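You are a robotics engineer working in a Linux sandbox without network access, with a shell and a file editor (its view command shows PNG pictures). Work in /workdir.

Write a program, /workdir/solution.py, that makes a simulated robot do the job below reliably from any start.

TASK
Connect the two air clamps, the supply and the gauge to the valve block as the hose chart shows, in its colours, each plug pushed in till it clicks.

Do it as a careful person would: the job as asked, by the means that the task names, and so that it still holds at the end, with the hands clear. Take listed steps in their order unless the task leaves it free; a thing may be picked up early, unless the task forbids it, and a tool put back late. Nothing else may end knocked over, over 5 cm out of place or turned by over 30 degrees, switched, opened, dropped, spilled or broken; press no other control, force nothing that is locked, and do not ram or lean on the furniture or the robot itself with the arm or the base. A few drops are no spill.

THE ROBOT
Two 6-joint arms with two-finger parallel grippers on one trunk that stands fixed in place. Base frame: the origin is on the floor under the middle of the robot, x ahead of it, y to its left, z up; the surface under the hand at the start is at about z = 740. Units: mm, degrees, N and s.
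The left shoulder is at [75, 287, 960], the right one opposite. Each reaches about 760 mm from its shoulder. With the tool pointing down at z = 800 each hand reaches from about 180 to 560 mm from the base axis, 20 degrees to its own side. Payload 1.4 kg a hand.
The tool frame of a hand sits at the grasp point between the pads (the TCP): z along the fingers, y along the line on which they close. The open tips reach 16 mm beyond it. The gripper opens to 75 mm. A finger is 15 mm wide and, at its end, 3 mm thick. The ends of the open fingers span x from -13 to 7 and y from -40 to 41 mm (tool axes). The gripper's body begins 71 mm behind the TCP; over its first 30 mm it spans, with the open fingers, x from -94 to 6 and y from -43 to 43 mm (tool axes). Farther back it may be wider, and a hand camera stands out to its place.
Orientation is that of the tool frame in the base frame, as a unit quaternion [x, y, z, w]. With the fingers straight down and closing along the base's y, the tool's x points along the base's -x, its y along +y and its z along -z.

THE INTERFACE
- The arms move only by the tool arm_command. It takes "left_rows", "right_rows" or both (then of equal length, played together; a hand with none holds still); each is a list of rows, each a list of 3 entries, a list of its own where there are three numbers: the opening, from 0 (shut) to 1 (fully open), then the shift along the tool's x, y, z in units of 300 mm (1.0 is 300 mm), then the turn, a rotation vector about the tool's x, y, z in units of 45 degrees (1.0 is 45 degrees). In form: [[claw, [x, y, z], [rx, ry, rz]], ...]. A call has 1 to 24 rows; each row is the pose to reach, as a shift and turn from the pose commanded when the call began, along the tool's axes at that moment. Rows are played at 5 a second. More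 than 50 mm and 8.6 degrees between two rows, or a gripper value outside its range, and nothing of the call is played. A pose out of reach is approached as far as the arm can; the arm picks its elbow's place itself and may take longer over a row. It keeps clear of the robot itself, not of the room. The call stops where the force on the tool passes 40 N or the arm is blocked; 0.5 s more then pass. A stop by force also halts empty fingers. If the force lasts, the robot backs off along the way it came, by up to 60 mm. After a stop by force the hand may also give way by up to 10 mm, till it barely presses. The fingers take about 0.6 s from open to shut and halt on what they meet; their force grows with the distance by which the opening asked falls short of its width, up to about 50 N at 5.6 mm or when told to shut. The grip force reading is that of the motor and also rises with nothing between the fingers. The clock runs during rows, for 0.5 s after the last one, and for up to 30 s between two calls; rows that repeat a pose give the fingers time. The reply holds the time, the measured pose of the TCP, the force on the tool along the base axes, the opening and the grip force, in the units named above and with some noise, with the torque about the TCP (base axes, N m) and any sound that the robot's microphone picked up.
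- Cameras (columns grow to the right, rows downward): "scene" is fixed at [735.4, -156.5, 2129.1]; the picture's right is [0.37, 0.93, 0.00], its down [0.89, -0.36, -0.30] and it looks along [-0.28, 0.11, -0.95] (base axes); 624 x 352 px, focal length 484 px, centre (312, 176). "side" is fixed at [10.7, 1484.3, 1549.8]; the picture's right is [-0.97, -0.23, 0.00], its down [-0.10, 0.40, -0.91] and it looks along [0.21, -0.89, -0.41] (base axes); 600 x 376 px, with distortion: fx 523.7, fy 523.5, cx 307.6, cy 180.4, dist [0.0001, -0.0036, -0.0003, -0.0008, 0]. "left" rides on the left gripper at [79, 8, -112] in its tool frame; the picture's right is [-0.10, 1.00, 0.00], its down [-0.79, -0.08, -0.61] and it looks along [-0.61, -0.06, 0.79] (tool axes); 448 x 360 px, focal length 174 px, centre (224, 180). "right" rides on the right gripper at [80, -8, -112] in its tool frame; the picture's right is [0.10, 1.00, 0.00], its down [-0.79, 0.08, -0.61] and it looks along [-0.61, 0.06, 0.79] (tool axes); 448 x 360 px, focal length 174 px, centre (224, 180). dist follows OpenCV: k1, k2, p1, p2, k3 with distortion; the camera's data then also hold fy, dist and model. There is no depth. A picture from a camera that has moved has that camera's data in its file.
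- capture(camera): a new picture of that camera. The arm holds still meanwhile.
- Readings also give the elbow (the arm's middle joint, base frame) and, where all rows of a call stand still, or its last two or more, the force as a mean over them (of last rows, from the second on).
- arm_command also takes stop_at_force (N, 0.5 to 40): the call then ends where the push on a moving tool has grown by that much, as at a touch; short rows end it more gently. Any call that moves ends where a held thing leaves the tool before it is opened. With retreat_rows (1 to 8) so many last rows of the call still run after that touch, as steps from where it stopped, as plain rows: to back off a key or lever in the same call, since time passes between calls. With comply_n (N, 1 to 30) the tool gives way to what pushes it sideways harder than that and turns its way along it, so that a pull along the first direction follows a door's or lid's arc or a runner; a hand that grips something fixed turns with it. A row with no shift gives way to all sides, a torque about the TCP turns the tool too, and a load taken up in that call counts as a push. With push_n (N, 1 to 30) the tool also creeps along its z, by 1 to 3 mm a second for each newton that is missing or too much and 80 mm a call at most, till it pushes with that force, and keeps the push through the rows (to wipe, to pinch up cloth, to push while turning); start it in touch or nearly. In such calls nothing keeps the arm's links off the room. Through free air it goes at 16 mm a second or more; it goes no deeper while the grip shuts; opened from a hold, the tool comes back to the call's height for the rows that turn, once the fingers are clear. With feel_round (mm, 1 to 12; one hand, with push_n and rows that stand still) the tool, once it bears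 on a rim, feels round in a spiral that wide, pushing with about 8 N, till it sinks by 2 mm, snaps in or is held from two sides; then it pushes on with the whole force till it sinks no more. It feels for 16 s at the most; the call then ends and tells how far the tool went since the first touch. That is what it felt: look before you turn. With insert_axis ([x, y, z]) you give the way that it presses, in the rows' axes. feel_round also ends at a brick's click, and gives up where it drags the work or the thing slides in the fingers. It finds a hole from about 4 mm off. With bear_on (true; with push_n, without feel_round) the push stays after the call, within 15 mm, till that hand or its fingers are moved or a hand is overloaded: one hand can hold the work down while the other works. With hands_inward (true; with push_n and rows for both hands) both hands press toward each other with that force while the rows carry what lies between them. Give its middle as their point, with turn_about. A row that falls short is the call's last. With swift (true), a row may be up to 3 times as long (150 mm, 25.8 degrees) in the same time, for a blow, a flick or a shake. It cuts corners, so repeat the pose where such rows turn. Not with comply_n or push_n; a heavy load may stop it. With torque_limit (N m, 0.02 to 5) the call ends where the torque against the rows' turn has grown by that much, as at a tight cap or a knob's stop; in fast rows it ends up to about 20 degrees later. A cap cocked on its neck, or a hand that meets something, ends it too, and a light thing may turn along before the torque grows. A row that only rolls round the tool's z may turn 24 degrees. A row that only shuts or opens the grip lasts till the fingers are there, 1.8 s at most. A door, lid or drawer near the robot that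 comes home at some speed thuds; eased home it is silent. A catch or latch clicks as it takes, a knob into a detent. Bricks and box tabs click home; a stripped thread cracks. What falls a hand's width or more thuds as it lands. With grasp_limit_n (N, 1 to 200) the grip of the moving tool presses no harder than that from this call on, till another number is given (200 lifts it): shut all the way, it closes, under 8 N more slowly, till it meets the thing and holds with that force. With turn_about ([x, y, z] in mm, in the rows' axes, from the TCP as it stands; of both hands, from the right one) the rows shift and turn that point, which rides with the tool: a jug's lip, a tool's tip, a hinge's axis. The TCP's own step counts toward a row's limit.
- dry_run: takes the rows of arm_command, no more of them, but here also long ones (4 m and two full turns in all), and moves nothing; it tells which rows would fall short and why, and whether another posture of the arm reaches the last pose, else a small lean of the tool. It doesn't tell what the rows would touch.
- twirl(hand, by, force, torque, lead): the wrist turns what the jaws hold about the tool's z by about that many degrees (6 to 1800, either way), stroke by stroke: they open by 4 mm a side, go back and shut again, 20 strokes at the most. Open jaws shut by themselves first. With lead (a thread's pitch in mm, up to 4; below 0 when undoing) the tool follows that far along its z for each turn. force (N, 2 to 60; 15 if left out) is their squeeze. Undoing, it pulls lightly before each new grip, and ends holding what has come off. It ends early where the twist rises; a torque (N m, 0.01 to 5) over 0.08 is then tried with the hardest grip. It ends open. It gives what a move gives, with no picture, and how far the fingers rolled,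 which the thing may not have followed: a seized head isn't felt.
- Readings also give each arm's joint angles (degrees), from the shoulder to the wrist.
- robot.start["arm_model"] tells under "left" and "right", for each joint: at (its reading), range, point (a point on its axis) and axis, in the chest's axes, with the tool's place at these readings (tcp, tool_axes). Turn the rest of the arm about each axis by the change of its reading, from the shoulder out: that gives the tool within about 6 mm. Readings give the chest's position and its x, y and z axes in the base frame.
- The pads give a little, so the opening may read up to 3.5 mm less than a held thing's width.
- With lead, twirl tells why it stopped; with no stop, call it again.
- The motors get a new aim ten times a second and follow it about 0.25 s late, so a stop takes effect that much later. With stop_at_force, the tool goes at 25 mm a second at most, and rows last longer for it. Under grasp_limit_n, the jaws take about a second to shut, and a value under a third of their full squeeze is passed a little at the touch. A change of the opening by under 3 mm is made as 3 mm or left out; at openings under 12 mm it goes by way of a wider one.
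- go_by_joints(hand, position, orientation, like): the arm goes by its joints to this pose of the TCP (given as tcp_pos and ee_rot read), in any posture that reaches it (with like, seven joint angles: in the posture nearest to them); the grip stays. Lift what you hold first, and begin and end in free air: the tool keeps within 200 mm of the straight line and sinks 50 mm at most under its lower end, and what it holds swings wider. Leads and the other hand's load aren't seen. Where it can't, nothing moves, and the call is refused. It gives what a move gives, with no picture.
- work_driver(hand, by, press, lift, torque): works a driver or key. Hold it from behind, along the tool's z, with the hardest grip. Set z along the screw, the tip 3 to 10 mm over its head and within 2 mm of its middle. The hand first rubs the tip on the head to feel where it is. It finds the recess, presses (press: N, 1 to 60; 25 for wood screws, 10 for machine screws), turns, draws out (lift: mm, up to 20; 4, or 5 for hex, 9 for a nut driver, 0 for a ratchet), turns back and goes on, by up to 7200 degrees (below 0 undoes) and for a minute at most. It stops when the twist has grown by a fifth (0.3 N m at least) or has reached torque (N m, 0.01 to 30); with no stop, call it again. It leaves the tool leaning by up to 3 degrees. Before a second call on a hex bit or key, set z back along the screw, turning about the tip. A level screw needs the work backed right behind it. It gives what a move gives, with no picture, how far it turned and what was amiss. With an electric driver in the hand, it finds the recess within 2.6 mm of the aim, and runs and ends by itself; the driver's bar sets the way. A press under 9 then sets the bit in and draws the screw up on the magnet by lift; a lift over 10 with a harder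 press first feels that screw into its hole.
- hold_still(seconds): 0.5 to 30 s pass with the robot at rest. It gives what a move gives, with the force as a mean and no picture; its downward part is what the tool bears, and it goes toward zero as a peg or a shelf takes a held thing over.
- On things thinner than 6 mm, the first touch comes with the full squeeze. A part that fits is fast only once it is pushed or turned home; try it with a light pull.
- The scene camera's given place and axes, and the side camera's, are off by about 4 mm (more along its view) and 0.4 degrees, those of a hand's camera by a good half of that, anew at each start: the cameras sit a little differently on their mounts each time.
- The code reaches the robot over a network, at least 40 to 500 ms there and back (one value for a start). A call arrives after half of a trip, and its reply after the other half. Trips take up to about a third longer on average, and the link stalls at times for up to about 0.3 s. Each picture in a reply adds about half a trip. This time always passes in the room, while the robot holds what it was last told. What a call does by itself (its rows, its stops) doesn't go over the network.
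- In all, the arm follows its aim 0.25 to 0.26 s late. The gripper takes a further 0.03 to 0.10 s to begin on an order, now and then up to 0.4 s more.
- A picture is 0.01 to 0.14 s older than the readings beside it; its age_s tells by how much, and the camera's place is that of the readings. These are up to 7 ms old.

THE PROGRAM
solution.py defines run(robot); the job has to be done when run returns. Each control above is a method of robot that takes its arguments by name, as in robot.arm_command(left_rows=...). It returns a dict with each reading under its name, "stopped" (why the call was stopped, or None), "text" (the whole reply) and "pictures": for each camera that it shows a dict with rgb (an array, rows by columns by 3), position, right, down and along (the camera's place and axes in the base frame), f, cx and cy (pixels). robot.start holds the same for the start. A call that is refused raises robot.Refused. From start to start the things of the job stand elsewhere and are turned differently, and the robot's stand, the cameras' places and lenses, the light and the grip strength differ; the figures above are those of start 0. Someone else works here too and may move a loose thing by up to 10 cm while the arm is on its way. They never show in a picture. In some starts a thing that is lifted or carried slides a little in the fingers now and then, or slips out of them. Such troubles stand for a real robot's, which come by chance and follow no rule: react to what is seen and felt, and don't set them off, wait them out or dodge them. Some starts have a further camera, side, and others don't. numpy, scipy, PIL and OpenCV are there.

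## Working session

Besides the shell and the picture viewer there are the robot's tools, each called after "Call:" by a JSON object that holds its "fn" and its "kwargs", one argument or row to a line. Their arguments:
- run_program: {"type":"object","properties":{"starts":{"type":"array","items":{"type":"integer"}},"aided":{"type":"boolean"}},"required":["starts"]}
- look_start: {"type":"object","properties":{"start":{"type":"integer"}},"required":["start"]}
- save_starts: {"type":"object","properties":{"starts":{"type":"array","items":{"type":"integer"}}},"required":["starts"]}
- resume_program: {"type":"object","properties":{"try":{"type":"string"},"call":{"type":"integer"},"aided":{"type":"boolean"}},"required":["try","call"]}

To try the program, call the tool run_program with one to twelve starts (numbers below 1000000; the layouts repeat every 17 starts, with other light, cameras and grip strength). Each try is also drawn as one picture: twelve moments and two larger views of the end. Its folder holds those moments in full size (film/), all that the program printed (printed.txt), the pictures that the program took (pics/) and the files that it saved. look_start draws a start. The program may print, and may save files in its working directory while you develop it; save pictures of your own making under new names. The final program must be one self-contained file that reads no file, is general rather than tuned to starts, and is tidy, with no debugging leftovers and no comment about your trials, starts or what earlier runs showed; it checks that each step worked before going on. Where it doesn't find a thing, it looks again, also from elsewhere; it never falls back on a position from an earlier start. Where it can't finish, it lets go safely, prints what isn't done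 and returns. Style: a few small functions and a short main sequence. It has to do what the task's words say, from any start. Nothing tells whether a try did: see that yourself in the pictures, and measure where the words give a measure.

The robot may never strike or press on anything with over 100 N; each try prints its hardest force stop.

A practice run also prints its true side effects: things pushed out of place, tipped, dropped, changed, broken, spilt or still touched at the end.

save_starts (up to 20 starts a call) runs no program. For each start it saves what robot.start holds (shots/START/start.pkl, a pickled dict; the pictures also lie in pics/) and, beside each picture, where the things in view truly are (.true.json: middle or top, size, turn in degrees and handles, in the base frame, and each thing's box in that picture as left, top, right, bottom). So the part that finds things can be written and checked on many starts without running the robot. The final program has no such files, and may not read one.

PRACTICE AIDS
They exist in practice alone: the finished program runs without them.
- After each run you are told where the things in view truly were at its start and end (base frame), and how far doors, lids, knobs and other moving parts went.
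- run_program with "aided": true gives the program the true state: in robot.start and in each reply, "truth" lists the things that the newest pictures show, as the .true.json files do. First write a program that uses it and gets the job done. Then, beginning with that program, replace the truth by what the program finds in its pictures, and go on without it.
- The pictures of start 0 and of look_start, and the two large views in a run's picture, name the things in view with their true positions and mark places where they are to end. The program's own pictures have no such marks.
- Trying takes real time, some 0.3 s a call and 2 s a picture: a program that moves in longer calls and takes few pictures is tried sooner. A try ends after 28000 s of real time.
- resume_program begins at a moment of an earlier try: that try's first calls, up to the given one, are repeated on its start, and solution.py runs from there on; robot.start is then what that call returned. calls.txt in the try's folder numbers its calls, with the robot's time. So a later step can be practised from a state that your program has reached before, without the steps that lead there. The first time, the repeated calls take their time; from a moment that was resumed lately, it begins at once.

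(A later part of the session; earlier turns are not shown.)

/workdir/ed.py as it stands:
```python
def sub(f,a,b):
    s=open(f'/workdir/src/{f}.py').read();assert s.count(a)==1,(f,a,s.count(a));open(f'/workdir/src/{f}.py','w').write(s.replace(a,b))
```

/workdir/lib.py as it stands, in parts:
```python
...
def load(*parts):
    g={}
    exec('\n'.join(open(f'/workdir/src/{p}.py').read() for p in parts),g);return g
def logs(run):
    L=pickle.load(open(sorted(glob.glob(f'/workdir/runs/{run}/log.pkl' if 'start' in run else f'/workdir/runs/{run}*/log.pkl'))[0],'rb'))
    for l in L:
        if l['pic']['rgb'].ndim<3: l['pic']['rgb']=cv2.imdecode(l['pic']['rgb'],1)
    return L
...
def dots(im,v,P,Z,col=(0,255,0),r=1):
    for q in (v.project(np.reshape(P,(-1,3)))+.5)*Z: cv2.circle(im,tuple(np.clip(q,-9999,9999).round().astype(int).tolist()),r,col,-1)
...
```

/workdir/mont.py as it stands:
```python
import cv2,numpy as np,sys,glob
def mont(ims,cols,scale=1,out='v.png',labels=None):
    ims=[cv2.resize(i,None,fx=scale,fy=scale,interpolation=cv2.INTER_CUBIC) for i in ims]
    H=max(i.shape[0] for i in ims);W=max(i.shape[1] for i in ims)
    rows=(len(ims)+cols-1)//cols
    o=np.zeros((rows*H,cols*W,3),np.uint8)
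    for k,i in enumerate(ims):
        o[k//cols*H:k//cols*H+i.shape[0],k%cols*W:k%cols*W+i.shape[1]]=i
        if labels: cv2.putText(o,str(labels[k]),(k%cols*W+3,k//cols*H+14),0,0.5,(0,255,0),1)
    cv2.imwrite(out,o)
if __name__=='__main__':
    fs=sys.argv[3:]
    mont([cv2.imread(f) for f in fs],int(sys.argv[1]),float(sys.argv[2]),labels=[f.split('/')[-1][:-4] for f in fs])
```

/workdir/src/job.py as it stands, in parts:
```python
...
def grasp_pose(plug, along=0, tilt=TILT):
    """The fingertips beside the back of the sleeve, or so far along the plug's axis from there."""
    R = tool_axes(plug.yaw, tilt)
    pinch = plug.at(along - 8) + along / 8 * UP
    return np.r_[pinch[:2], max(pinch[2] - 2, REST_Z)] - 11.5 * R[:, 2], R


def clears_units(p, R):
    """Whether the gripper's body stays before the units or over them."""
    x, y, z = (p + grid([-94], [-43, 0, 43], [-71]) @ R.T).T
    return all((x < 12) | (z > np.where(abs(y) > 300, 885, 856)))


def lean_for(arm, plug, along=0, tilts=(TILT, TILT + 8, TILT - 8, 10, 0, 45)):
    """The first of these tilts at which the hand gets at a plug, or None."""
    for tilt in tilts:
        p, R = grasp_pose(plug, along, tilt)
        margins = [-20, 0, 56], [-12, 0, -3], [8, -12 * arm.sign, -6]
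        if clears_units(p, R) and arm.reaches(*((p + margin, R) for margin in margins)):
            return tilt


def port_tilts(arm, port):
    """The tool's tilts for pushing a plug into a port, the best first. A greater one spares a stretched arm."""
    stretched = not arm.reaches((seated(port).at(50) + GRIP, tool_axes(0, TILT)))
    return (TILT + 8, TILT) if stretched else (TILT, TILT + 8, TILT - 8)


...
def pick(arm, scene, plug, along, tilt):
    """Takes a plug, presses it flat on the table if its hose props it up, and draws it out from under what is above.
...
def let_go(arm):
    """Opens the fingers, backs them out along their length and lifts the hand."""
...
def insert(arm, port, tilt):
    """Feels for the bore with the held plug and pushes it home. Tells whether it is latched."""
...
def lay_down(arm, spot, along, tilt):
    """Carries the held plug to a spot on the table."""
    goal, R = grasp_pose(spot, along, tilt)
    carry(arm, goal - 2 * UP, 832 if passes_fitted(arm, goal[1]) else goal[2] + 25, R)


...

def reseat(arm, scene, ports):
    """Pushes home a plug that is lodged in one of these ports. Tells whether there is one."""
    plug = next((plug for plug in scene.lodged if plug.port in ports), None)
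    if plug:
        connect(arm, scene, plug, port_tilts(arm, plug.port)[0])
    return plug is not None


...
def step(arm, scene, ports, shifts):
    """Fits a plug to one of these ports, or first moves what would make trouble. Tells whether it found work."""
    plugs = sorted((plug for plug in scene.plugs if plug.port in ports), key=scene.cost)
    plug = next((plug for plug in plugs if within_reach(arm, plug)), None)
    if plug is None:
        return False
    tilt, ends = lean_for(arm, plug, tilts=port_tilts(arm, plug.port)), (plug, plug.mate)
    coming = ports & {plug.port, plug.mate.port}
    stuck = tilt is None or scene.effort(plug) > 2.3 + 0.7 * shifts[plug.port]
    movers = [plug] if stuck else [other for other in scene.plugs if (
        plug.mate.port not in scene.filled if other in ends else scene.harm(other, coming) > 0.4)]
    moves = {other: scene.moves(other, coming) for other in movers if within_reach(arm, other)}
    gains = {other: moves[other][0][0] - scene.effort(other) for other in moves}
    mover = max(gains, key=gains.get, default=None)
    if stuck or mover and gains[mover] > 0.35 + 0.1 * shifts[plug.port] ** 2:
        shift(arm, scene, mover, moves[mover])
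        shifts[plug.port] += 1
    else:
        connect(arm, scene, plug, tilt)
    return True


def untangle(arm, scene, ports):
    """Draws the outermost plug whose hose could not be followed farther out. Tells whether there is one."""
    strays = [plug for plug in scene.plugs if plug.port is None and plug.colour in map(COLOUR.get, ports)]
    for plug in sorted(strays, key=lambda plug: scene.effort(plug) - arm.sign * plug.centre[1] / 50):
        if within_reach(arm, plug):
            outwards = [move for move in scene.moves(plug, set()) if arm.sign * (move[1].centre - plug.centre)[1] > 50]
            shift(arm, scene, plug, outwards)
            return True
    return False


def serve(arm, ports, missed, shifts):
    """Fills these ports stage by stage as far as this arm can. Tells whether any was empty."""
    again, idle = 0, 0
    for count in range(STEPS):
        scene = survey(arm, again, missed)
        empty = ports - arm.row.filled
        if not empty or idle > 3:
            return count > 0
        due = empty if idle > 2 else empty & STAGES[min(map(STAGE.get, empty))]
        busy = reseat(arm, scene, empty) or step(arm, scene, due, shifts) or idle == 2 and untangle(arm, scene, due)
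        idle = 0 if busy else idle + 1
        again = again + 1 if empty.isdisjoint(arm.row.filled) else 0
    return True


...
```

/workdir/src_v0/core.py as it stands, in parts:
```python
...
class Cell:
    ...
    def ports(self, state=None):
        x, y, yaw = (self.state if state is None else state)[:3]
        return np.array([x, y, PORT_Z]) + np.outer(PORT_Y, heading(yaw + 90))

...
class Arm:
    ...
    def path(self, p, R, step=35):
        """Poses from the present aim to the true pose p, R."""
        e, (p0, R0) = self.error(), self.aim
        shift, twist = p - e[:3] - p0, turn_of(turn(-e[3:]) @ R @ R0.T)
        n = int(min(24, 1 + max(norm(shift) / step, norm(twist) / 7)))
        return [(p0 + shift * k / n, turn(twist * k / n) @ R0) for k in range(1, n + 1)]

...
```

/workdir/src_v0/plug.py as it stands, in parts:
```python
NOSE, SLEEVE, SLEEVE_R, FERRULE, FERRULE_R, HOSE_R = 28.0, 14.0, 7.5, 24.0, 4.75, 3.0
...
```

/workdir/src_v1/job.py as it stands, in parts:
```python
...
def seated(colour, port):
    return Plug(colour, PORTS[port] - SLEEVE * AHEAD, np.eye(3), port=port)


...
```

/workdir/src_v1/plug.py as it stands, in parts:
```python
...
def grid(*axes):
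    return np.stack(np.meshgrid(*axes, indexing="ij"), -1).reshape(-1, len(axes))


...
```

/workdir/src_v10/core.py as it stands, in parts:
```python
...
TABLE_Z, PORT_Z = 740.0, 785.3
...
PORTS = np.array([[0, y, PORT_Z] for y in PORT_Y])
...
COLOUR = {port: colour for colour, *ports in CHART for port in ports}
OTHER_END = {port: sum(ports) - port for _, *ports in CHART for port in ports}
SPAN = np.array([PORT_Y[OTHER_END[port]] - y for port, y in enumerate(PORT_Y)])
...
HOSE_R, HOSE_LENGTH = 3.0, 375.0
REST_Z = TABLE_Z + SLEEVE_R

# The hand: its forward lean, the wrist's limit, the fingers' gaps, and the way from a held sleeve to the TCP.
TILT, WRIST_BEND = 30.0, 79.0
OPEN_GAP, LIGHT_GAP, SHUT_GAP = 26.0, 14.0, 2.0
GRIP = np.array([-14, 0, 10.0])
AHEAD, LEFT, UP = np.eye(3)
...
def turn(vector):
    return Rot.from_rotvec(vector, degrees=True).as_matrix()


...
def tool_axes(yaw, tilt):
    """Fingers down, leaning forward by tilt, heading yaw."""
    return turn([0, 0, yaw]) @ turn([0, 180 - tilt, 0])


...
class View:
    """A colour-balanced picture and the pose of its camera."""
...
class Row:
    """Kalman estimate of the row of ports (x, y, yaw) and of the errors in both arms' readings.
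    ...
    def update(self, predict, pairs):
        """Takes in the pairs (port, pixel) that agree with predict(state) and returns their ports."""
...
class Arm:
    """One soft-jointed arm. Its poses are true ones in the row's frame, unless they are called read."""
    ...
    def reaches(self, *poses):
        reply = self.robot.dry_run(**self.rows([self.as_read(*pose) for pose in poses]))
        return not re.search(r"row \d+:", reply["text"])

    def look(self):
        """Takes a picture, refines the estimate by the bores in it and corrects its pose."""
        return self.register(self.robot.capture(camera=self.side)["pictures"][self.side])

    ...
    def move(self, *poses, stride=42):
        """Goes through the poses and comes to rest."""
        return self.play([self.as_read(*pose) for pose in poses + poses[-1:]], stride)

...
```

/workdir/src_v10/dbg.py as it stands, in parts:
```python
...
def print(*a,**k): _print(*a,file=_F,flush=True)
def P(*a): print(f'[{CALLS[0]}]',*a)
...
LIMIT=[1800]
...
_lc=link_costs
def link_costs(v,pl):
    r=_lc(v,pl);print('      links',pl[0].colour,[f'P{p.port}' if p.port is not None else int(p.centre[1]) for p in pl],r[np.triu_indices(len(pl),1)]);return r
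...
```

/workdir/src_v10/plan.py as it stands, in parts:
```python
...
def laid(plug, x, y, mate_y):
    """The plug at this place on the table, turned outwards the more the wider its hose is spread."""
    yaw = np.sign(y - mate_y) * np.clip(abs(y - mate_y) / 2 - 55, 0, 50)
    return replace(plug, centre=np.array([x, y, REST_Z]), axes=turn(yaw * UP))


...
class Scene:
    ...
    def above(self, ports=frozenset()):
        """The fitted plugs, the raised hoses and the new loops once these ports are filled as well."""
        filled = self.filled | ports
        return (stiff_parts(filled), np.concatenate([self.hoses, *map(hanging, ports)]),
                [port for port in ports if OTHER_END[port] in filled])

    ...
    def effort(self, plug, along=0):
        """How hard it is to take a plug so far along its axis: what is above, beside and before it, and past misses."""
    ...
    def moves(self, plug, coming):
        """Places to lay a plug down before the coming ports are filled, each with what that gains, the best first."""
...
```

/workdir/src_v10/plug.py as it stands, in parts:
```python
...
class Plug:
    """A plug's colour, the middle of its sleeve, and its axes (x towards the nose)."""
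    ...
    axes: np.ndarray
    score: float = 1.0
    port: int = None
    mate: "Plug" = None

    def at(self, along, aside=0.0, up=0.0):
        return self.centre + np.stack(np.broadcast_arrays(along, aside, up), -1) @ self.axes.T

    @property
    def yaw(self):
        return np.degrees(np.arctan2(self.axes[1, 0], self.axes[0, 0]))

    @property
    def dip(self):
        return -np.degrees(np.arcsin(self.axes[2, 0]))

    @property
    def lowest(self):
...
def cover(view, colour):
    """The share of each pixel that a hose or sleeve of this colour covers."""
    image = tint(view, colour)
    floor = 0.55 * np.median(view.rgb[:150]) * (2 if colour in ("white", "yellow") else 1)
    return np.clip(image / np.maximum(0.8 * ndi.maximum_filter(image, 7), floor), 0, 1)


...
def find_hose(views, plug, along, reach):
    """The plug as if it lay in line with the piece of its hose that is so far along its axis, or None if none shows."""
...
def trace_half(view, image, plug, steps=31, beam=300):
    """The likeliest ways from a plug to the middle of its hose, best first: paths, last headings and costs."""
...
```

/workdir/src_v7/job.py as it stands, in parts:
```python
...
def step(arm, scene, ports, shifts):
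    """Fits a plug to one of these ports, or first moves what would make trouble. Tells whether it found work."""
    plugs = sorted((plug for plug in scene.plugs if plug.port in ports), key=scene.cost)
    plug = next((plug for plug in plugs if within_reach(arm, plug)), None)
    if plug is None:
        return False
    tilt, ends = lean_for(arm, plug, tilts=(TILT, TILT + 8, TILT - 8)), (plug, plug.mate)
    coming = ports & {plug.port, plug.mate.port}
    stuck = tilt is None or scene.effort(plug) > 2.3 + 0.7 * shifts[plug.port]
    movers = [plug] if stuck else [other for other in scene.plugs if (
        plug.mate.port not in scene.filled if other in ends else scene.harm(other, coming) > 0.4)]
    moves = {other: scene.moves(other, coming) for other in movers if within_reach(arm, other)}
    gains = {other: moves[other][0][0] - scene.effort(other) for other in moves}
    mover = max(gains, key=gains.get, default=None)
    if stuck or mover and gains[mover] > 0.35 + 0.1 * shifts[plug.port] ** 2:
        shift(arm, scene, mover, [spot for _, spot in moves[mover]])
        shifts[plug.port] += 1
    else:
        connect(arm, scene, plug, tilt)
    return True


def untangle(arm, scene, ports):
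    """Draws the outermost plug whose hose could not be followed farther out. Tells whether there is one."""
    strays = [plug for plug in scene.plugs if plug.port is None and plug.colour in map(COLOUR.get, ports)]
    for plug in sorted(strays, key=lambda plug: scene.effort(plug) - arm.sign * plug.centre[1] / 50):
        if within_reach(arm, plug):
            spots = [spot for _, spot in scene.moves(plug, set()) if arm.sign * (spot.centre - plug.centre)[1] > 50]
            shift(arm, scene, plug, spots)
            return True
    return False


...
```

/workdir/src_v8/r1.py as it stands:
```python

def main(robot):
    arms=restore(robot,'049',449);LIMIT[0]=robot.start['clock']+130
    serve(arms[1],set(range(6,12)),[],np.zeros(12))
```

View /workdir/v.png

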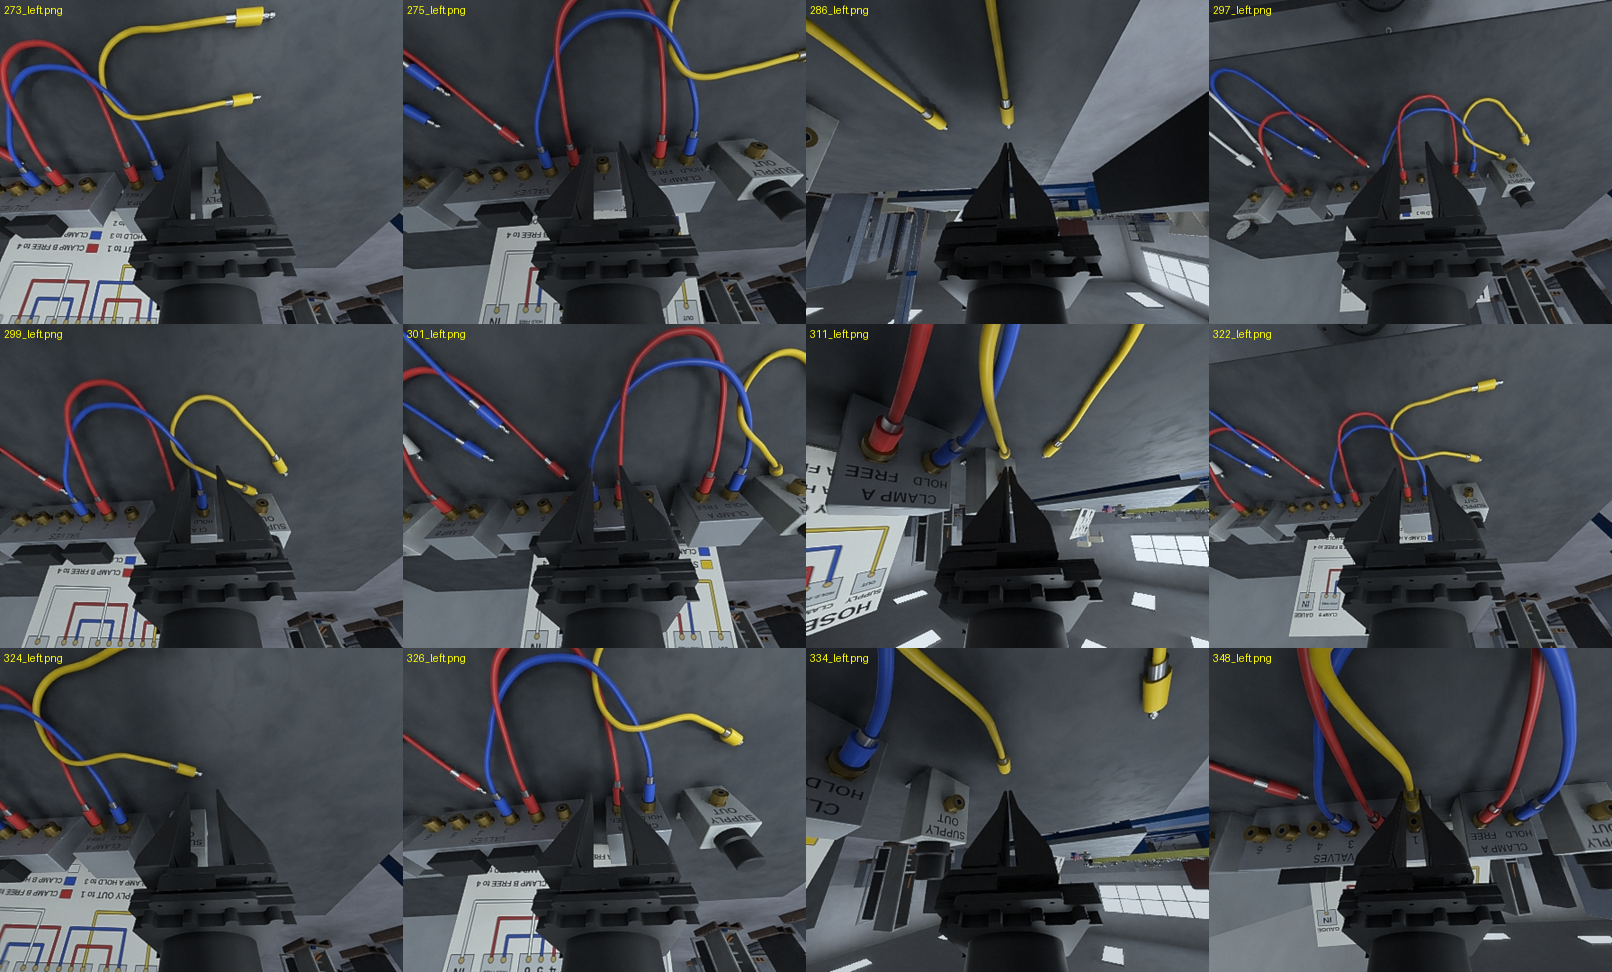

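```bash
cd /workdir; ls runs | tail -60 | tr '\n' ' '; for r in runs/058_start51 runs/059_start68; do echo == $r; grep -nE "SURVEY|CONNECT|SHIFT|yellow|pick|insert|!" $r/dbg.txt | grep -vE "snap|links" | sed -n 8,75p | cut -c1-170; done
```

```text
054_start19 054_start22 054_start23 054_start24 054_start25 054_start26 054_start28 054_start29 054_start31 054_start32 055_start24 056_start34 056_start35 056_start37 056_start38 056_start40 056_start41 056_start42 056_start43 056_start45 056_start47 056_start49 056_start50 057_start34 058_start51 058_start52 058_start53 058_start54 058_start55 058_start56 058_start57 058_start58 058_start59 058_start60 058_start61 058_start62 059_start63 059_start64 059_start65 059_start66 059_start67 059_start68 059_start71 059_start72 059_start74 059_start75 059_start77 059_start79 060_start80 060_start81 060_start82 060_start83 060_start84 060_start85 060_start86 060_start87 060_start88 060_start89 060_start90 060_start91 == runs/058_start51
58:[82] CONNECT red [-67 -85] y8 d-0 s0.87 -> 10 tilt 30
64:[90]   pick (0, 30.0) True [-82.4 -88.6 757.8] [-0.1  0.3  8.6] w13.3 t112
70:[99]    ! ['row 12 (right hand): the arm was blocked']
75:[104]  insert 10 True
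78:[112] SURVEY right pic 21 [10] t152
88:[119] SURVEY left pic 24 [10] t165
89:        yellow [-132  404] y33 d0 s0.91 -> 0 e0.00 c2.24
90:        yellow [-101  335] y41 d5 s0.87 -> 3 e0.00 c0.00
98:[126] CONNECT blue [-74 164] y-2 d-2 s0.90 -> 5 tilt 30
104:[134]   pick (0, 30.0) True [-90.5 160.8 759.9] [-0.1  0.1 -2.1] w13.7 t184
112:[143]  insert 5 True
115:[151] SURVEY left pic 29 [5, 10] t214
116:        yellow [-167  336] y64 d2 s0.91 -> 0 e0.00 c1.39
117:        yellow [-93 284] y65 d4 s0.89 -> 3 e0.10 c0.10
129:[157] SURVEY left pic 32 [5, 10] t223
130:        yellow [-173  338] y64 d2 s0.85 -> 0 e0.00 c1.42
131:        yellow [-97 286] y66 d5 s0.86 -> 3 e0.00 c0.00
138:[160] CONNECT blue [-58 259] y44 d1 s0.83 -> 1 tilt 30
144:[168]   pick (0, 30.0) True [-69.8 249.6 759.1] [  0.3   0.3  42.8] w13.7 t243
158:[185]  insert 1 True
161:[193] SURVEY left pic 38 [1, 5, 10] t289
162:        yellow [-179  334] y71 d0 s0.93 -> 0 e0.00 c3.06
163:        yellow [-125  324] y90 d15 s0.90 -> 3 e0.00 c0.00
170:[198] CONNECT red [-117  120] y4 d-0 s0.94 -> 2 tilt 30
176:[206]   pick (0, 30.0) True [-133.0  120.2  760.0] [ 0.2  0.2  4.0] w13.3 t308
184:[216]  insert 2 True
187:[224] SURVEY left pic 43 [1, 2, 5, 10] t337
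188:        yellow [-120  386] y104 d15 s0.84 -> 3 e0.00 c0.00
189:        yellow [-201  380] y100 d-0 s0.86 -> 0 e0.07 c4.07
195:[227] CONNECT red [-99  23] y-41 d6 s0.77 -> 4 tilt 30
205:[237]   pick (0, 30.0) True [-114.0   27.3  759.5] [ -0.2   0.3 -40.2] w13.7 t363
213:[247]  insert 4 True
214:[255] SURVEY left pic 48 [1, 2, 4, 5, 10] t394
215:        yellow [-118  384] y103 d13 s0.85 -> 3 e0.00 c0.00
216:        yellow [-199  376] y100 d0 s0.84 -> 0 e0.00 c4.00
220:[260] SHIFT yellow [-118  384] y103 d13 s0.85 to [-80 312] 0
222:[266]    again yellow [-119  388] y104 d13 s0.85 pic 51
226:[270]    ! ['row 2 (left hand): the held thing left the tool']
229:[274]   pick (0, 30.0) True [-118.5  373.9  761.5] [   0.6    0.2  103.1] w13.7 t420
231:[275]   laid yellow [-80 312] y0 d-0 s0.85
232:[278]    ! ['heard: thud']
234:[283] SURVEY left pic 52 [1, 2, 4, 5, 10] t433
235:        yellow [-196  358] y86 d1 s0.88 -> 0 e0.00 c2.65
236:        yellow [-50 298] y48 d20 s0.78 -> 3 e0.06 c0.06
240:[288] CONNECT yellow [-50 298] y48 d20 s0.78 -> 3 tilt 30
242:[291]    again yellow [-48 297] y47 d22 s0.78 pic 55
248:[299]   pick (0, 30.0) True [-53.0 286.5 761.3] [ 0.1 -0.8 47.1] w13.3 t458
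258:[312]  insert 3 True
262:[320] SURVEY left pic 58 [1, 2, 3, 4, 5, 10] t496
263:        yellow [-126  307] y52 d0 s0.90 -> 0 e0.00 c0.00
264:        yellow [ 11  84] y7 d-6 s0.63 -> None e5.19 
270:[323] CONNECT yellow [-126  307] y52 d0 s0.90 -> 0 tilt 30
272:[326]    again yellow [-125  306] y52 d2 s0.90 pic 61
276:[331]   pick (0, 30.0) True [-135.0  295.5  758.0] [  0.4   0.3  52.2] w13.7 t515
282:[338]  insert 0 False
284:[339]   laid yellow [-80 346] y50 d-0 s0.90
285:[347] SURVEY left pic 64 [1, 2, 3, 4, 5, 10] t543
286:        yellow [-77 349] y50 d4 s0.81 -> 0 e0.00 c0.00
290:[350] CONNECT yellow [-77 349] y50 d4 s0.81 -> 0 tilt 30
292:[353]    again yellow [-77 349] y50 d3 s0.81 pic 67
296:[358]   pick (0, 30.0) True [-87.6 337.8 758.3] [  0.2   0.4  49.7] w13.7 t561
304:[367]  insert 0 True
307:[375] SURVEY left pic 69 [0, 1, 2, 3, 4, 5, 10] t589
313:[382] SURVEY right pic 72 [0, 1, 2, 3, 4, 5, 10] t601
319:[387] SHIFT blue [-160  -80] y35 d3 s0.95 to [-110   16] 28
325:[398]   pick (0, 30.0) True [-170.3  -89.0  758.4] [-0.1  0.5 35.4] w13.7 t620
328:[407] SURVEY right pic 76 [0, 1, 2, 3, 4, 5, 10] t632
334:[410] CONNECT red [-65 -38] y43 d2 s0.88 -> 6 tilt 30
== runs/059_start68
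59:[83] CONNECT red [-69 -84] y9 d-1 s0.84 -> 10 tilt 30
65:[91]   pick (0, 30.0) True [-84.6 -88.3 758.7] [-0.2  0.4  9.7] w13.3 t148
71:[100]    ! ['row 12 (right hand): the arm was blocked']
76:[105]  insert 10 True
79:[113] SURVEY right pic 21 [10] t194
89:[120] SURVEY left pic 24 [10] t209
90:        yellow [-138  408] y33 d-1 s0.84 -> 0 e0.00 c2.34
91:        yellow [-105  341] y41 d3 s0.88 -> 3 e0.00 c0.00
99:[127] CONNECT blue [-76 162] y-2 d-2 s0.89 -> 5 tilt 30
105:[135]   pick (0, 30.0) True [-91.5 161.7 758.8] [ 0.2  0.1 -1.9] w13.6 t234
113:[145]  insert 5 True
116:[153] SURVEY left pic 29 [5, 10] t271
117:        yellow [-173  341] y63 d1 s0.87 -> 0 e0.00 c1.46
118:        yellow [-97 289] y65 d3 s0.88 -> 3 e0.00 c0.00
126:[156] CONNECT blue [-58 262] y43 d-1 s0.90 -> 1 tilt 30
132:[164]   pick (0, 30.0) True [-68.0 248.3 758.8] [  0.3   0.2  42.7] w13.6 t294
140:[173]  insert 1 True
143:[181] SURVEY left pic 34 [1, 5, 10] t328
144:        yellow [-178  340] y70 d-0 s0.90 -> 0 e0.00 c3.06
145:        yellow [-112  325] y83 d16 s0.88 -> 3 e0.00 c0.00
152:[186] CONNECT red [-118  120] y4 d-2 s0.75 -> 2 tilt 30
158:[194]   pick (0, 30.0) True [-135.4  119.6  759.1] [ 0.4  0.3  3.9] w13.3 t352
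166:[203]  insert 2 True
169:[211] SURVEY left pic 39 [1, 2, 5, 10] t386
170:        yellow [-106  389] y98 d14 s0.84 -> 3 e0.00 c0.00
171:        yellow [-194  383] y96 d-0 s0.83 -> 0 e0.00 c4.00
177:[214] CONNECT red [-96  21] y-41 d3 s0.80 -> 4 tilt 30
187:[224]   pick (0, 30.0) True [-113.2   22.4  757.1] [ -0.2   0.4 -40.7] w13.6 t416
195:[233]  insert 4 True
196:[241] SURVEY left pic 44 [1, 2, 4, 5, 10] t451
197:        yellow [-107  390] y97 d12 s0.84 -> 3 e0.00 c0.00
198:        yellow [-194  383] y97 d-0 s0.83 -> 0 e0.00 c4.00
202:[246] SHIFT yellow [-107  390] y97 d12 s0.84 to [-80 318] 0
204:[252]    again yellow [-103  391] y97 d14 s0.84 pic 47
208:[256]    ! ['row 2 (left hand): the held thing left the tool']
211:[260]   pick (0, 30.0) True [-102.5  376.4  759.6] [ 0.4 -0.1 96.9] w13.6 t484
213:[261]   laid yellow [-80 318] y0 d-0 s0.84
214:[269] SURVEY left pic 48 [1, 2, 4, 5, 10] t500
215:        yellow [-188  365] y87 d1 s0.79 -> 0 e0.00 c3.41
216:        yellow [-83 345] y64 d13 s0.77 -> 3 e0.00 c0.00
220:[274] CONNECT yellow [-83 345] y64 d13 s0.77 -> 3 tilt 30
222:[277]    again yellow [-83 346] y65 d14 s0.77 pic 51
228:[285]   pick (0, 30.0) True [-88.3 334.2 759.1] [ 0.3 -0.2 64.8] w13.3 t531
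234:[295]    ! ['row 14 (left hand): the arm was blocked']
239:[300]  insert 3 True
243:[308] SURVEY left pic 53 [1, 2, 3, 4, 5, 10] t582
244:        yellow [-38 302] y39 d-1 s0.85 -> None e0.01 
246:        yellow [  9  85] y8 d-7 s0.69 -> None e5.19 
253:[314] SURVEY left pic 56 [1, 2, 3, 4, 5, 10] t594
254:        yellow [-39 300] y39 d-0 s0.82 -> 0 e0.11 c0.11
258:[317] CONNECT yellow [-39 300] y39 d-0 s0.82 -> 0 tilt 30
260:[320]    again yellow [-39 300] y39 d2 s0.82 pic 59
265:[325]   pick (0, 30.0) True [-63.1 295.4 758.9] [  0.3   0.6  39.0] w13.6 t616
271:[334]    ! ['row 11 (left hand): the arm was blocked']
276:[339]  insert 0 True
278:[347] SURVEY left pic 61 [0, 1, 2, 3, 4, 5, 10] t662
283:[354] SURVEY right pic 64 [0, 1, 2, 3, 4, 5, 10] t676
289:[357] CONNECT red [-70 -21] y41 d3 s0.83 -> 6 tilt 30
295:[365]   pick (0, 30.0) True [-82.8 -32.0 758.3] [-0.0  0.5 41.4] w13.3 t700
301:[375]    ! ['row 13 (right hand): the arm was blocked']
306:[380]  insert 6 True
307:[388] SURVEY right pic 69 [0, 1, 2, 3, 4, 5, 6, 10] t748
312:[393] CONNECT blue [ -91 -152] y39 d2 s0.89 -> 9 tilt 30
318:[401]   pick (0, 30.0) True [-106.3 -162.3  757.4] [  0.1   0.8  39.3] w13.6 t772
324:[410]    ! ['row 11 (right hand): the arm was blocked']
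329:[415]  insert 9 True
330:[423] SURVEY right pic 74 [0, 1, 2, 3, 4, 5, 6, 9, 10] t817
334:[426] CONNECT blue [-119  -69] y41 d6 s0.89 -> 7 tilt 30
```

```bash
cd /workdir; python -c "
import pickle,glob
s=pickle.load(open(glob.glob('shots/*/start.pkl')[0],'rb'))
for k in ('left','right'): print(s['arm_model'][k]['range'],s['arm_model'][k]['at'])
"; cat t2.py; cat t13.py; cat lib.py; cat src/r1.py; cat src/sab.py
```

```text
[[-148.0, 173.0], [-88.0, 118.0], [0.0, 0.0], [2.0, 175.0], [-88.0, 88.0], [2.0, 178.0], [-118.0, 118.0]] [12.56, 8.69, 0.0, 88.17, 82.78, 90.58, 12.25]
[[-148.0, 173.0], [-88.0, 118.0], [0.0, 0.0], [2.0, 175.0], [-88.0, 88.0], [2.0, 178.0], [-118.0, 118.0]] [42.72, 14.22, 0.0, 81.52, 83.98, 89.44, 42.02]
from lib import *
L=logs(sys.argv[1]);ids=list(map(int,sys.argv[4:]))
mont([up(bgr(L[i],float(sys.argv[3]))) for i in ids],int(sys.argv[2]),labels=[f"{i} {L[i].get('tag')} {L[i].get('seen')}" for i in ids])
from lib import *
import time
g=load('core','plug','plan');globals().update({k:g[k] for k in g if not k.startswith('__')})
L=logs(sys.argv[1])
ks=list(map(int,sys.argv[2:])) or [i for i in range(len(L)-2) if all(l.get('tag')=='survey' for l in L[i:i+3]) and L[i]['tool'][0][2]>920]
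for k in ks:
    V=[vw(g,l) for l in L[k:k+3]];fill=set(L[k+2]['filled']);sg=1 if L[k]['side']=='left' else -1
    sc=Scene(V,fill,[]);print('--',k,sorted(fill),' '.join(f'{p.colour[0]}({p.centre[0]:.0f},{p.centre[1]:.0f},{p.yaw:.0f})>{p.port}'+(f':{sc.cost(p):.1f}' if p.port is not None and sg*PORT_Y[p.port]>0 else '') for p in sorted(sc.plugs,key=lambda p:-p.centre[1]) if sg*p.centre[1]>-150))
    empty={p for p in range(12) if sg*PORT_Y[p]>0}-fill
    if not empty: continue
    due=empty&STAGES[min(map(STAGE.get,empty))]
    mine=[p for p in sc.plugs if p.port in due]
    if not mine: continue
    plug=min(mine,key=sc.cost);coming={plug.port,plug.mate.port}&due;H={o:sc.harm(o,coming) for o in sc.plugs if o not in(plug,plug.mate)}
    movers=[o for o,h in H.items() if h>.4]+[e for e in (plug,plug.mate) if plug.mate.port not in fill]
    print('     next',plug.port,f'e{sc.effort(plug):.2f} out',sc.way_out(plug)[:2],' | '.join(f'{o.colour[0]}{o.centre[1]:.0f} h{H.get(o,0):.1f} g{(m:=sc.moves(o,coming)[0])[0]-sc.effort(o):.2f}>({m[1].centre[0]:.0f},{m[1].centre[1]:.0f},{m[1].yaw:.0f})' for o in movers))
import pickle,sys,glob,numpy as np,cv2
from mont import mont
def load(*parts):
    g={}
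    exec('\n'.join(open(f'/workdir/src/{p}.py').read() for p in parts),g);return g
def logs(run):
    L=pickle.load(open(sorted(glob.glob(f'/workdir/runs/{run}/log.pkl' if 'start' in run else f'/workdir/runs/{run}*/log.pkl'))[0],'rb'))
    for l in L:
        if l['pic']['rgb'].ndim<3: l['pic']['rgb']=cv2.imdecode(l['pic']['rgb'],1)
    return L
np.set_printoptions(suppress=True,precision=1,linewidth=170)
def vw(g,l):
    v=g['View'](l['pic']);v.place,v.axes,v.tool,v.gap,v.ports=l['place'],l['axes'],l['tool'],l['gap'],l['seen'];return v
def rowof(g,l):
    r=g['Row']();r.state=l['state'].copy();r.cov=l['cov'].copy();r.filled=set(l['filled']);return r
def bgr(l,Z=1,gamma=.8):
    im=(255*(l['pic']['rgb'][...,::-1]/255.)**gamma).astype(np.uint8)
    return cv2.resize(im,None,fx=Z,fy=Z,interpolation=cv2.INTER_CUBIC)
def up(im): return np.ascontiguousarray(im[::-1,::-1])
def dots(im,v,P,Z,col=(0,255,0),r=1):
    for q in (v.project(np.reshape(P,(-1,3)))+.5)*Z: cv2.circle(im,tuple(np.clip(q,-9999,9999).round().astype(int).tolist()),r,col,-1)
def crop(im,v,c,Z,half=(30,30)):
    u=((v.project(c)+.5)*Z).round().astype(int)
    return cv2.getRectSubPix(im,(int(2*half[0]*Z),int(2*half[1]*Z)),(float(u[0]),float(u[1])))

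def main(robot):
    arms=restore(robot,'056_start34',398);LIMIT[0]=robot.start['clock']+330
    serve(arms[0],set(range(6)),[],np.zeros(12))

LIMIT[0]=2000
RNG=[None];DONE=set();_ph=push_home;_lu=line_up
def _dice(arm,kind,port,p):
    if RNG[0] is None: RNG[0]=np.random.default_rng(int(abs(arm.row.state[:3]).sum()*1000))
    if (kind,port) in DONE: return False
    DONE.add((kind,port));hit=RNG[0].random()<p
    if hit: P('SABOTAGE',kind,port)
    return hit
def push_home(arm,port,R):
    if _dice(arm,'lodge',port,0.13):
        let_go(arm);arm.grip(SHUT_GAP);return False
    r=_ph(arm,port,R)
    if r and _dice(arm,'deaf',port,0.05):
        let_go(arm);arm.grip(SHUT_GAP);arm.clicked=False;return False
    return r
def line_up(arm,port,tilt):
    r=_lu(arm,port,tilt)
    return None if _dice(arm,'lay',port,0.13) else r
```

```bash
cd /workdir; cp -r src src_v11; grep -n "trace_half\|swing" src/*.py; cat ed.py; cat t25.py | head -30; ls runs/060_start85/pics | grep -n "^35\|^34" ; sed -n 318,326p runs/060_start85/calls.txt; head -12 runs/060_start85/calls.txt; cat runs/060_start85/pics/358_left.json | head -c 600
```

```text
src/core.py:315:    def dither(self, count, swings):
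src/core.py:316:        """Joint offsets that swing to loosen the friction (1 is wide, 0 narrow) and hardly move the tool aside."""
src/core.py:320:        return sides[:, None] * signs * (self.NARROW + np.multiply.outer(swings, self.WIDE - self.NARROW))
src/core.py:322:    def glide(self, places, counts, R, swings=(0.8, 0.3)):
src/core.py:325:        dying = np.interp(np.arange(len(path)) // 2, [0, (len(path) - 3) / 2], swings)
src/plan.py:164:        halves = [trace_half(views[0], cover(views[0], COLOUR[port]), seated(port), beam=100)[0][0] for port in filled]
src/plan.py:194:        A hose that lies crosswise swings round as its first end is fitted, and throws the other end under the ports.
src/plan.py:199:        swing = np.clip((min(abs(plug.yaw), abs(plug.mate.yaw)) - 65) / 15, 0, 3)
src/plan.py:200:        return swing + min(burden(first, above) + second_burden(second, above) for first, second in orders)
src/plug.py:196:def trace_half(view, image, plug, steps=31, beam=300):
src/plug.py:221:        paths, yaws, costs = trace_half(view, image, plug)
def sub(f,a,b):
    s=open(f'/workdir/src/{f}.py').read();assert s.count(a)==1,(f,a,s.count(a));open(f'/workdir/src/{f}.py','w').write(s.replace(a,b))
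from lib import *
g=load('core','plug','plan');globals().update({k:g[k] for k in g if not k.startswith('__')})
ims=[]
for a in sys.argv[1:]:
    run,k,port=a.split(':');k=int(k);L=logs(run)
    V=[vw(g,l) for l in L[k:k+3]];sc=Scene(V,set(L[k+2]['filled']),[])
    p=next(p for p in sc.plugs if p.port==int(port));I=[bgr(l,2) for l in L[k:k+3]]
    print(a,p.centre,round(p.yaw),[round(sc.effort(p,al),2) for al in(0,-20)])
    for al in(-42,-64,-86,-108):
        h=find_hose(V,p,al,-al//5)
        print('   ',al,h and (h.at(al-8),round(h.yaw),round(h.score,2),round(sc.effort(h,al),2),sc.way_out(h,al)))
        if h:
            for im,v in zip(I,V): dots(im,v,h.at(al-8+np.array([-5,0,5]),0,-4),2)
    ims+=[up(crop(im,v,p.at(-50),2,(110,80))) for im,v in zip(I,V)]
mont(ims,3)
121:348_left.json
122:348_left.png
123:358_left.json
124:358_left.png
318 483.5 s capture
319 485.5 s arm_command
320 485.6 s capture
321 489.0 s arm_command
322 489.1 s capture
323 491.3 s arm_command
324 491.4 s capture
325 493.4 s arm_command
326 493.5 s capture
1 2.2 s arm_command
2 3.9 s arm_command
3 4.0 s capture
4 6.1 s arm_command
5 6.1 s capture
6 8.0 s arm_command
7 8.1 s capture
8 10.3 s arm_command
9 10.3 s capture
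10 12.6 s arm_command
11 15.2 s arm_command
12 15.2 s capture
{"position": [203.0, 102.4, 1057.0], "right": [0.0577, 0.9981, -0.0227], "down": [0.7613, -0.0293, 0.6477], "along": [0.6457, -0.0546, -0.7615], "f": 173.8, "cx": 224.0, "cy": 180.0, "age_s": 0.021}
```

```bash
cd /workdir; python - <<'E'
import glob
caps=[l.split() for l in open('runs/060_start85/calls.txt') if 'capture' in l]
pics=sorted(f.split('/')[-1][:-4] for f in glob.glob('runs/060_start85/pics/*.png') if '000_' not in f)
print(len(caps),len(pics))
print(' '.join(f'{p[:3]}:{c[0]}@{c[1]}' for p,c in zip(pics,caps) if 230<int(p[:3])<372))
E
python - <<'E'
import sys; sys.path.insert(0,'/workdir')
from ed import sub
sub('plug','''def trace_half(view, image, plug, steps=31, beam=300):
    """The likeliest ways from a plug to the middle of its hose, best first: paths, last headings and costs."""
''','''def trace(view, plug, length=HOSE_LENGTH / 2, beam=300):
    """The likeliest ways from a plug so far along its hose, best first: paths, last headings and costs."""
    image, steps = cover(view, plug.colour), int(length / 6)
''')
sub('plug','stride, rise = HOSE_LENGTH / 2 / steps,','stride, rise = length / steps,')
sub('plug','''    image, halves, links = cover(view, plugs[0].colour), [], np.zeros((len(plugs), len(plugs)))
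''','''    halves, links = [], np.zeros((len(plugs), len(plugs)))
''')
sub('plug','trace_half(view, image, plug)','trace(view, plug)')
sub('plan','trace_half(views[0], cover(views[0], COLOUR[port]), seated(port), beam=100)','trace(views[0], seated(port), beam=100)')
sub('plan','''        """How hard it will be to fit a plug's hose, begun at the better end, under what is above.

        A hose that lies crosswise swings round as its first end is fitted, and throws the other end under the ports.
        """
''','''        """How hard it will be to fit a plug's hose, begun at the better end, under what is above."""
''')
sub('plan','''        swing = np.clip((min(abs(plug.yaw), abs(plug.mate.yaw)) - 65) / 15, 0, 3)
        return swing + min(''','''        return min(''')
sub('plan','''        """Places to lay a plug down before the coming ports are filled, each with what that gains, the best first."""
''','''        """Places to lay a plug down before the coming ports are filled, each with what that gains, the best first."""
''')
E
grep -n "def shift" -A14 src/job.py
```

```text
142 142
238:204@305.5 240:206@307.8 242:208@309.9 248:214@319.3 261:225@342.4 270:234@358.4 273:236@360.8 275:238@362.9 286:249@373.5 297:259@391.4 299:261@393.8 301:263@395.8 311:272@405.8 322:282@423.4 324:284@425.6 326:286@427.7 334:294@437.2 348:307@465.0 358:316@481.2 360:318@483.5 362:320@485.6 364:322@489.1 366:324@491.4 368:326@493.5 370:328@497.7
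290:def shift(arm, scene, plug, moves):
291-    """Makes the first of the moves that the arm reaches, taking the plug or its hose wherever that is easiest."""
292-    handles = [(find_hose(scene.views, plug, along, -along // 5), along) for along in (-42, -64, -86, -108)]
293-    handles = [(plug, 0), (plug, -20)] + [handle for handle in handles if handle[0]]
294-    handles.sort(key=lambda handle: scene.effort(*handle) - handle[1] / 120)
295-    plug, along = next((handle for handle in handles if lean_for(arm, *handle) is not None), handles[0])
296-    tilt = lean_for(arm, plug, along)
297-    spot = next((spot for _, spot in moves[:30] if lean_for(arm, spot, tilts=[TILT])), None)
298-    if spot and tilt is not None and pick(arm, scene, plug, along, tilt):
299-        lay_down(arm, spot, along, tilt)
300-    else:
301-        scene.missed.append(plug.at(along))
302-    let_go(arm)
303-
304-
```

```bash
cd /workdir; python - <<'E'
import sys; sys.path.insert(0,'/workdir')
from ed import sub
sub('job','''def lean_for(arm, plug, along=0, tilts=(TILT, TILT + 8, TILT - 8, 10, 0, 45)):
    """The first of these tilts at which the hand gets at a plug, or None."""
    for tilt in tilts:
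        p, R = grasp_pose(plug, along, tilt)
        margins = [-20, 0, 56], [-12, 0, -3], [8, -12 * arm.sign, -6]
        if clears_units(p, R) and arm.reaches(*((p + margin, R) for margin in margins)):
            return tilt
''','''def gets_at(arm, plug, along, tilt):
    """Whether the hand can take a plug so, with some room to spare."""
    p, R = grasp_pose(plug, along, tilt)
    margins = [-20, 0, 56], [-12, 0, -3], [8, -12 * arm.sign, -6]
    return clears_units(p, R) and arm.reaches(*((p + margin, R) for margin in margins))


def lean_for(arm, plug, along=0, tilts=TILTS):
    """The first of these tilts at which the hand gets at a plug, or None."""
    return next((tilt for tilt in tilts if gets_at(arm, plug, along, tilt)), None)
''')
sub('core','''TILT, WRIST_BEND = 30.0, 79.0
''','''TILT, TILTS, WRIST_BEND = 30.0, (30, 38, 22, 10, 0, 45), 79.0
''')
sub('core',"# The hand: its forward lean, the wrist's limit,","# The hand: its forward leans, the wrist's limit,")
sub('core','''REST_Z = TABLE_Z + SLEEVE_R
''','''REST_Z = TABLE_Z + SLEEVE_R
CROSSWISE = 72.0
''')
s=open('src/job.py').read()
a=s.index('def shift(arm');b=s.index('def reseat(')
s=s[:a]+'''def drag(arm, scene, handles, spots):
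    """Lays a plug on the first of the spots that the arm gets at, by the first such handle. Tells whether it tried."""
    spot = next((spot for spot in spots[:30] if gets_at(arm, spot, 0, TILT)), None)
    for plug, along in handles if spot else []:
        backwards = along < -FERRULE and abs(plug.yaw) > 110
        plug, goal = (end.reversed(along - 8) if backwards else end for end in (plug, spot))
        tilt = lean_for(arm, plug, along, sorted(TILTS, key=lambda tilt: not gets_at(arm, goal, along, tilt)))
        if tilt is not None:
            if pick(arm, scene, plug, along, tilt):
                lay_down(arm, goal, along, tilt)
            else:
                scene.missed.append(plug.at(along))
            let_go(arm)
            return True
    return False


def shift(arm, scene, plug, spots):
    """Lays a plug elsewhere, taken wherever that is easiest. If it lies crosswise, it is rather swung by its hose."""
    handles = [(find_hose(scene.views, plug, along, -along // 5), along) for along in (-42, -64, -86, -108)]
    handles = [(plug, 0), (plug, -20)] + [handle for handle in handles if handle[0]]
    rate = 1 / 120 if abs(plug.yaw) > CROSSWISE else -1 / 120
    return drag(arm, scene, sorted(handles, key=lambda handle: scene.effort(*handle) + rate * handle[1]), spots)


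def straighten(arm, scene, ends):
    """Swings a hose that lies crosswise round its front plug. Fitted as it lies, it would throw one end astray."""
    rear, front = sorted(ends, key=lambda end: end.centre[0])
    y, side = front.centre[1], np.sign(rear.yaw)
    shift(arm, scene, rear, [laid(rear, x, y + side * apart, y) for x, apart in grid([-110, -80], [60, 30])])


def fetch(arm, scene, port):
    """Swings a fitted hose towards this empty port if its free plug is out of sight or reach. Tells whether it tried."""
    if OTHER_END[port] not in scene.filled or not any(port in view.ports for view in scene.views):
        return False
    fitted, side = seated(OTHER_END[port]), -np.sign(SPAN[port])
    bend = np.array([-170, fitted.centre[1] + 110 * side, REST_Z])
    spots = [Plug(fitted.colour, bend + 205 * R[:, 0], R) for R in turn(side * np.outer([65, 80, 95], UP))]
    return drag(arm, scene, far_handles(scene.views, fitted), spots)


'''+s[b:]
open('src/job.py','w').write(s)
sub('job','''    tilt, ends = lean_for(arm, plug, tilts=port_tilts(arm, plug.port)), (plug, plug.mate)
    coming''','''    tilt, ends = lean_for(arm, plug, tilts=port_tilts(arm, plug.port)), (plug, plug.mate)
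    if min(abs(end.yaw) for end in ends) > CROSSWISE and shifts[plug.port] < 2:
        straighten(arm, scene, ends)
        shifts[plug.port] += 1
        return True
    coming''')
sub('job','shift(arm, scene, mover, moves[mover])','shift(arm, scene, mover, [spot for _, spot in moves[mover]])')
sub('job','''            outwards = [move for move in scene.moves(plug, set()) if arm.sign * (move[1].centre - plug.centre)[1] > 50]
            shift(arm, scene, plug, outwards)
            return True
    return False
''','''            spots = [spot for _, spot in scene.moves(plug, set()) if arm.sign * (spot.centre - plug.centre)[1] > 50]
            return shift(arm, scene, plug, spots)
    return False
''')
sub('job','''        busy = reseat(arm, scene, empty) or step(arm, scene, due, shifts) or idle == 2 and untangle(arm, scene, due)
''','''        busy = (reseat(arm, scene, empty) or step(arm, scene, due, shifts)
                or idle == 2 and (untangle(arm, scene, due) or any(fetch(arm, scene, port) for port in due)))
''')
sub('plug','''    @property
    def yaw(self):''','''    def reversed(self, along):
        """The plug turned end for end about a point on its axis."""
        return replace(self, centre=self.at(2 * along), axes=self.axes * [-1, -1, 1])

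    @property
    def yaw(self):''')
sub('plug','''def link_costs(''','''def far_handles(views, plug):
    """Pieces of the far half of a plug's hose, the farthest first: the other plug as if in line, and how far along it."""
    path = trace(views[0], plug, 312)[0][0]
    for k in range(50, 30, -3):
        (x, y, _), along = path[k + 2] - path[k - 2], 6 * k - HOSE_LENGTH - FERRULE + 8
        axes = turn(np.degrees(np.arctan2(y, x)) * UP)
        guess = Plug(plug.colour, np.r_[path[k, :2], REST_Z] + (8 - along) * axes[:, 0], axes)
        if piece := find_hose(views[:1], guess, along, 8):
            yield piece, along


def link_costs(''')
E
sed -i "s/wrap('shift',.*/wrap('shift',lambda *a:None,before=lambda arm,sc,p,a:P('SHIFT',ps(p),'to',a and ps(a[0])))\nwrap('fetch',lambda r,arm,sc,port:P('FETCH',port,r))/" src/dbg.py
cat > src/r1.py <<'E'

def main(robot):
    row=Row();arms=[Arm(robot,s,row) for s in('left','right')];LIMIT[0]=robot.start['clock']+330
    row.filled={1,2,3,4,5,10}
    row.state[:3]=STATE;row.cov[:3,:3]=np.diag([4,4,.3])**2;arms[0].oriented=True
    for x, y, z, yaw, tilt in ((-100, -40, 860, 0, 25), (-90, 180, 850, 25, 25), (-110, 330, 850, -25, 30)):
        arms[0].move((np.array([x,y,z]),tool_axes(yaw,tilt)));P(arms[0].look().ports)
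    serve(arms[0],set(range(6)),[],np.zeros(12))
E
python - <<'E'
from lib import *
L=logs('059_start68');print(L[-1]['state'][:3].round(2).tolist());L=logs('058_start51');print(L[-1]['state'][:3].round(2).tolist())
E
grep -n "def find_plugs" -A6 src/plug.py | grep arange
```

```text
[483.79, -40.13, 1.7]
[481.81, -36.11, 2.2]
79-    headings = turn(np.outer(np.arange(-105, 106, 7.5), UP)) @ turn(dip * LEFT)
```

```bash
cd /workdir; sed -i 's/STATE/[483,-38,2]/' src/r1.py; cat > t28.py <<'E'
from lib import *
import json
g=load('core','plug','plan');globals().update({k:g[k] for k in g if not k.startswith('__')})
j=json.load(open('runs/060_start85/pics/358_left.json'));j['rgb']=cv2.imread('runs/060_start85/pics/358_left.png')[...,::-1]
v=View(j);B=turn(-2*UP);v.place=B@(v.place-[483,-38,0]);v.axes=B@v.axes;v.gap=26
R=tool_axes(0,0);v.tool=(v.place-R@[79,8,-112],R)
im=cv2.resize(j['rgb'][...,::-1].copy(),None,fx=2.5,fy=2.5,interpolation=cv2.INTER_CUBIC)
dots(im,v,PORTS,2.5,(255,0,255),2)
dots(im,v,trace(v,seated(3),312)[0][0],2.5)
for p,al in far_handles([v],seated(3)):
    print(p.at(al-8),round(p.yaw),al,round(p.score,2));dots(im,v,p.at(al-8,0,-4),2.5,(0,0,255),3)
cv2.imwrite('v.png',im)
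E
python t28.py
```

```text
[-276.   136.5  747.5] -168 -91.0 1.0
[-258.7  141.5  747.5] -164 -109.0 1.0
[-241.4  146.5  747.5] -162 -127.0 1.0
[-224.1  151.4  747.5] -165 -145.0 1.0
[-206.4  154.2  747.5] -176 -163.0 0.98
[-189.   152.8  747.5] 170 -181.0 0.99
[-172.8  146.7  747.5] 150 -199.0 0.95
```

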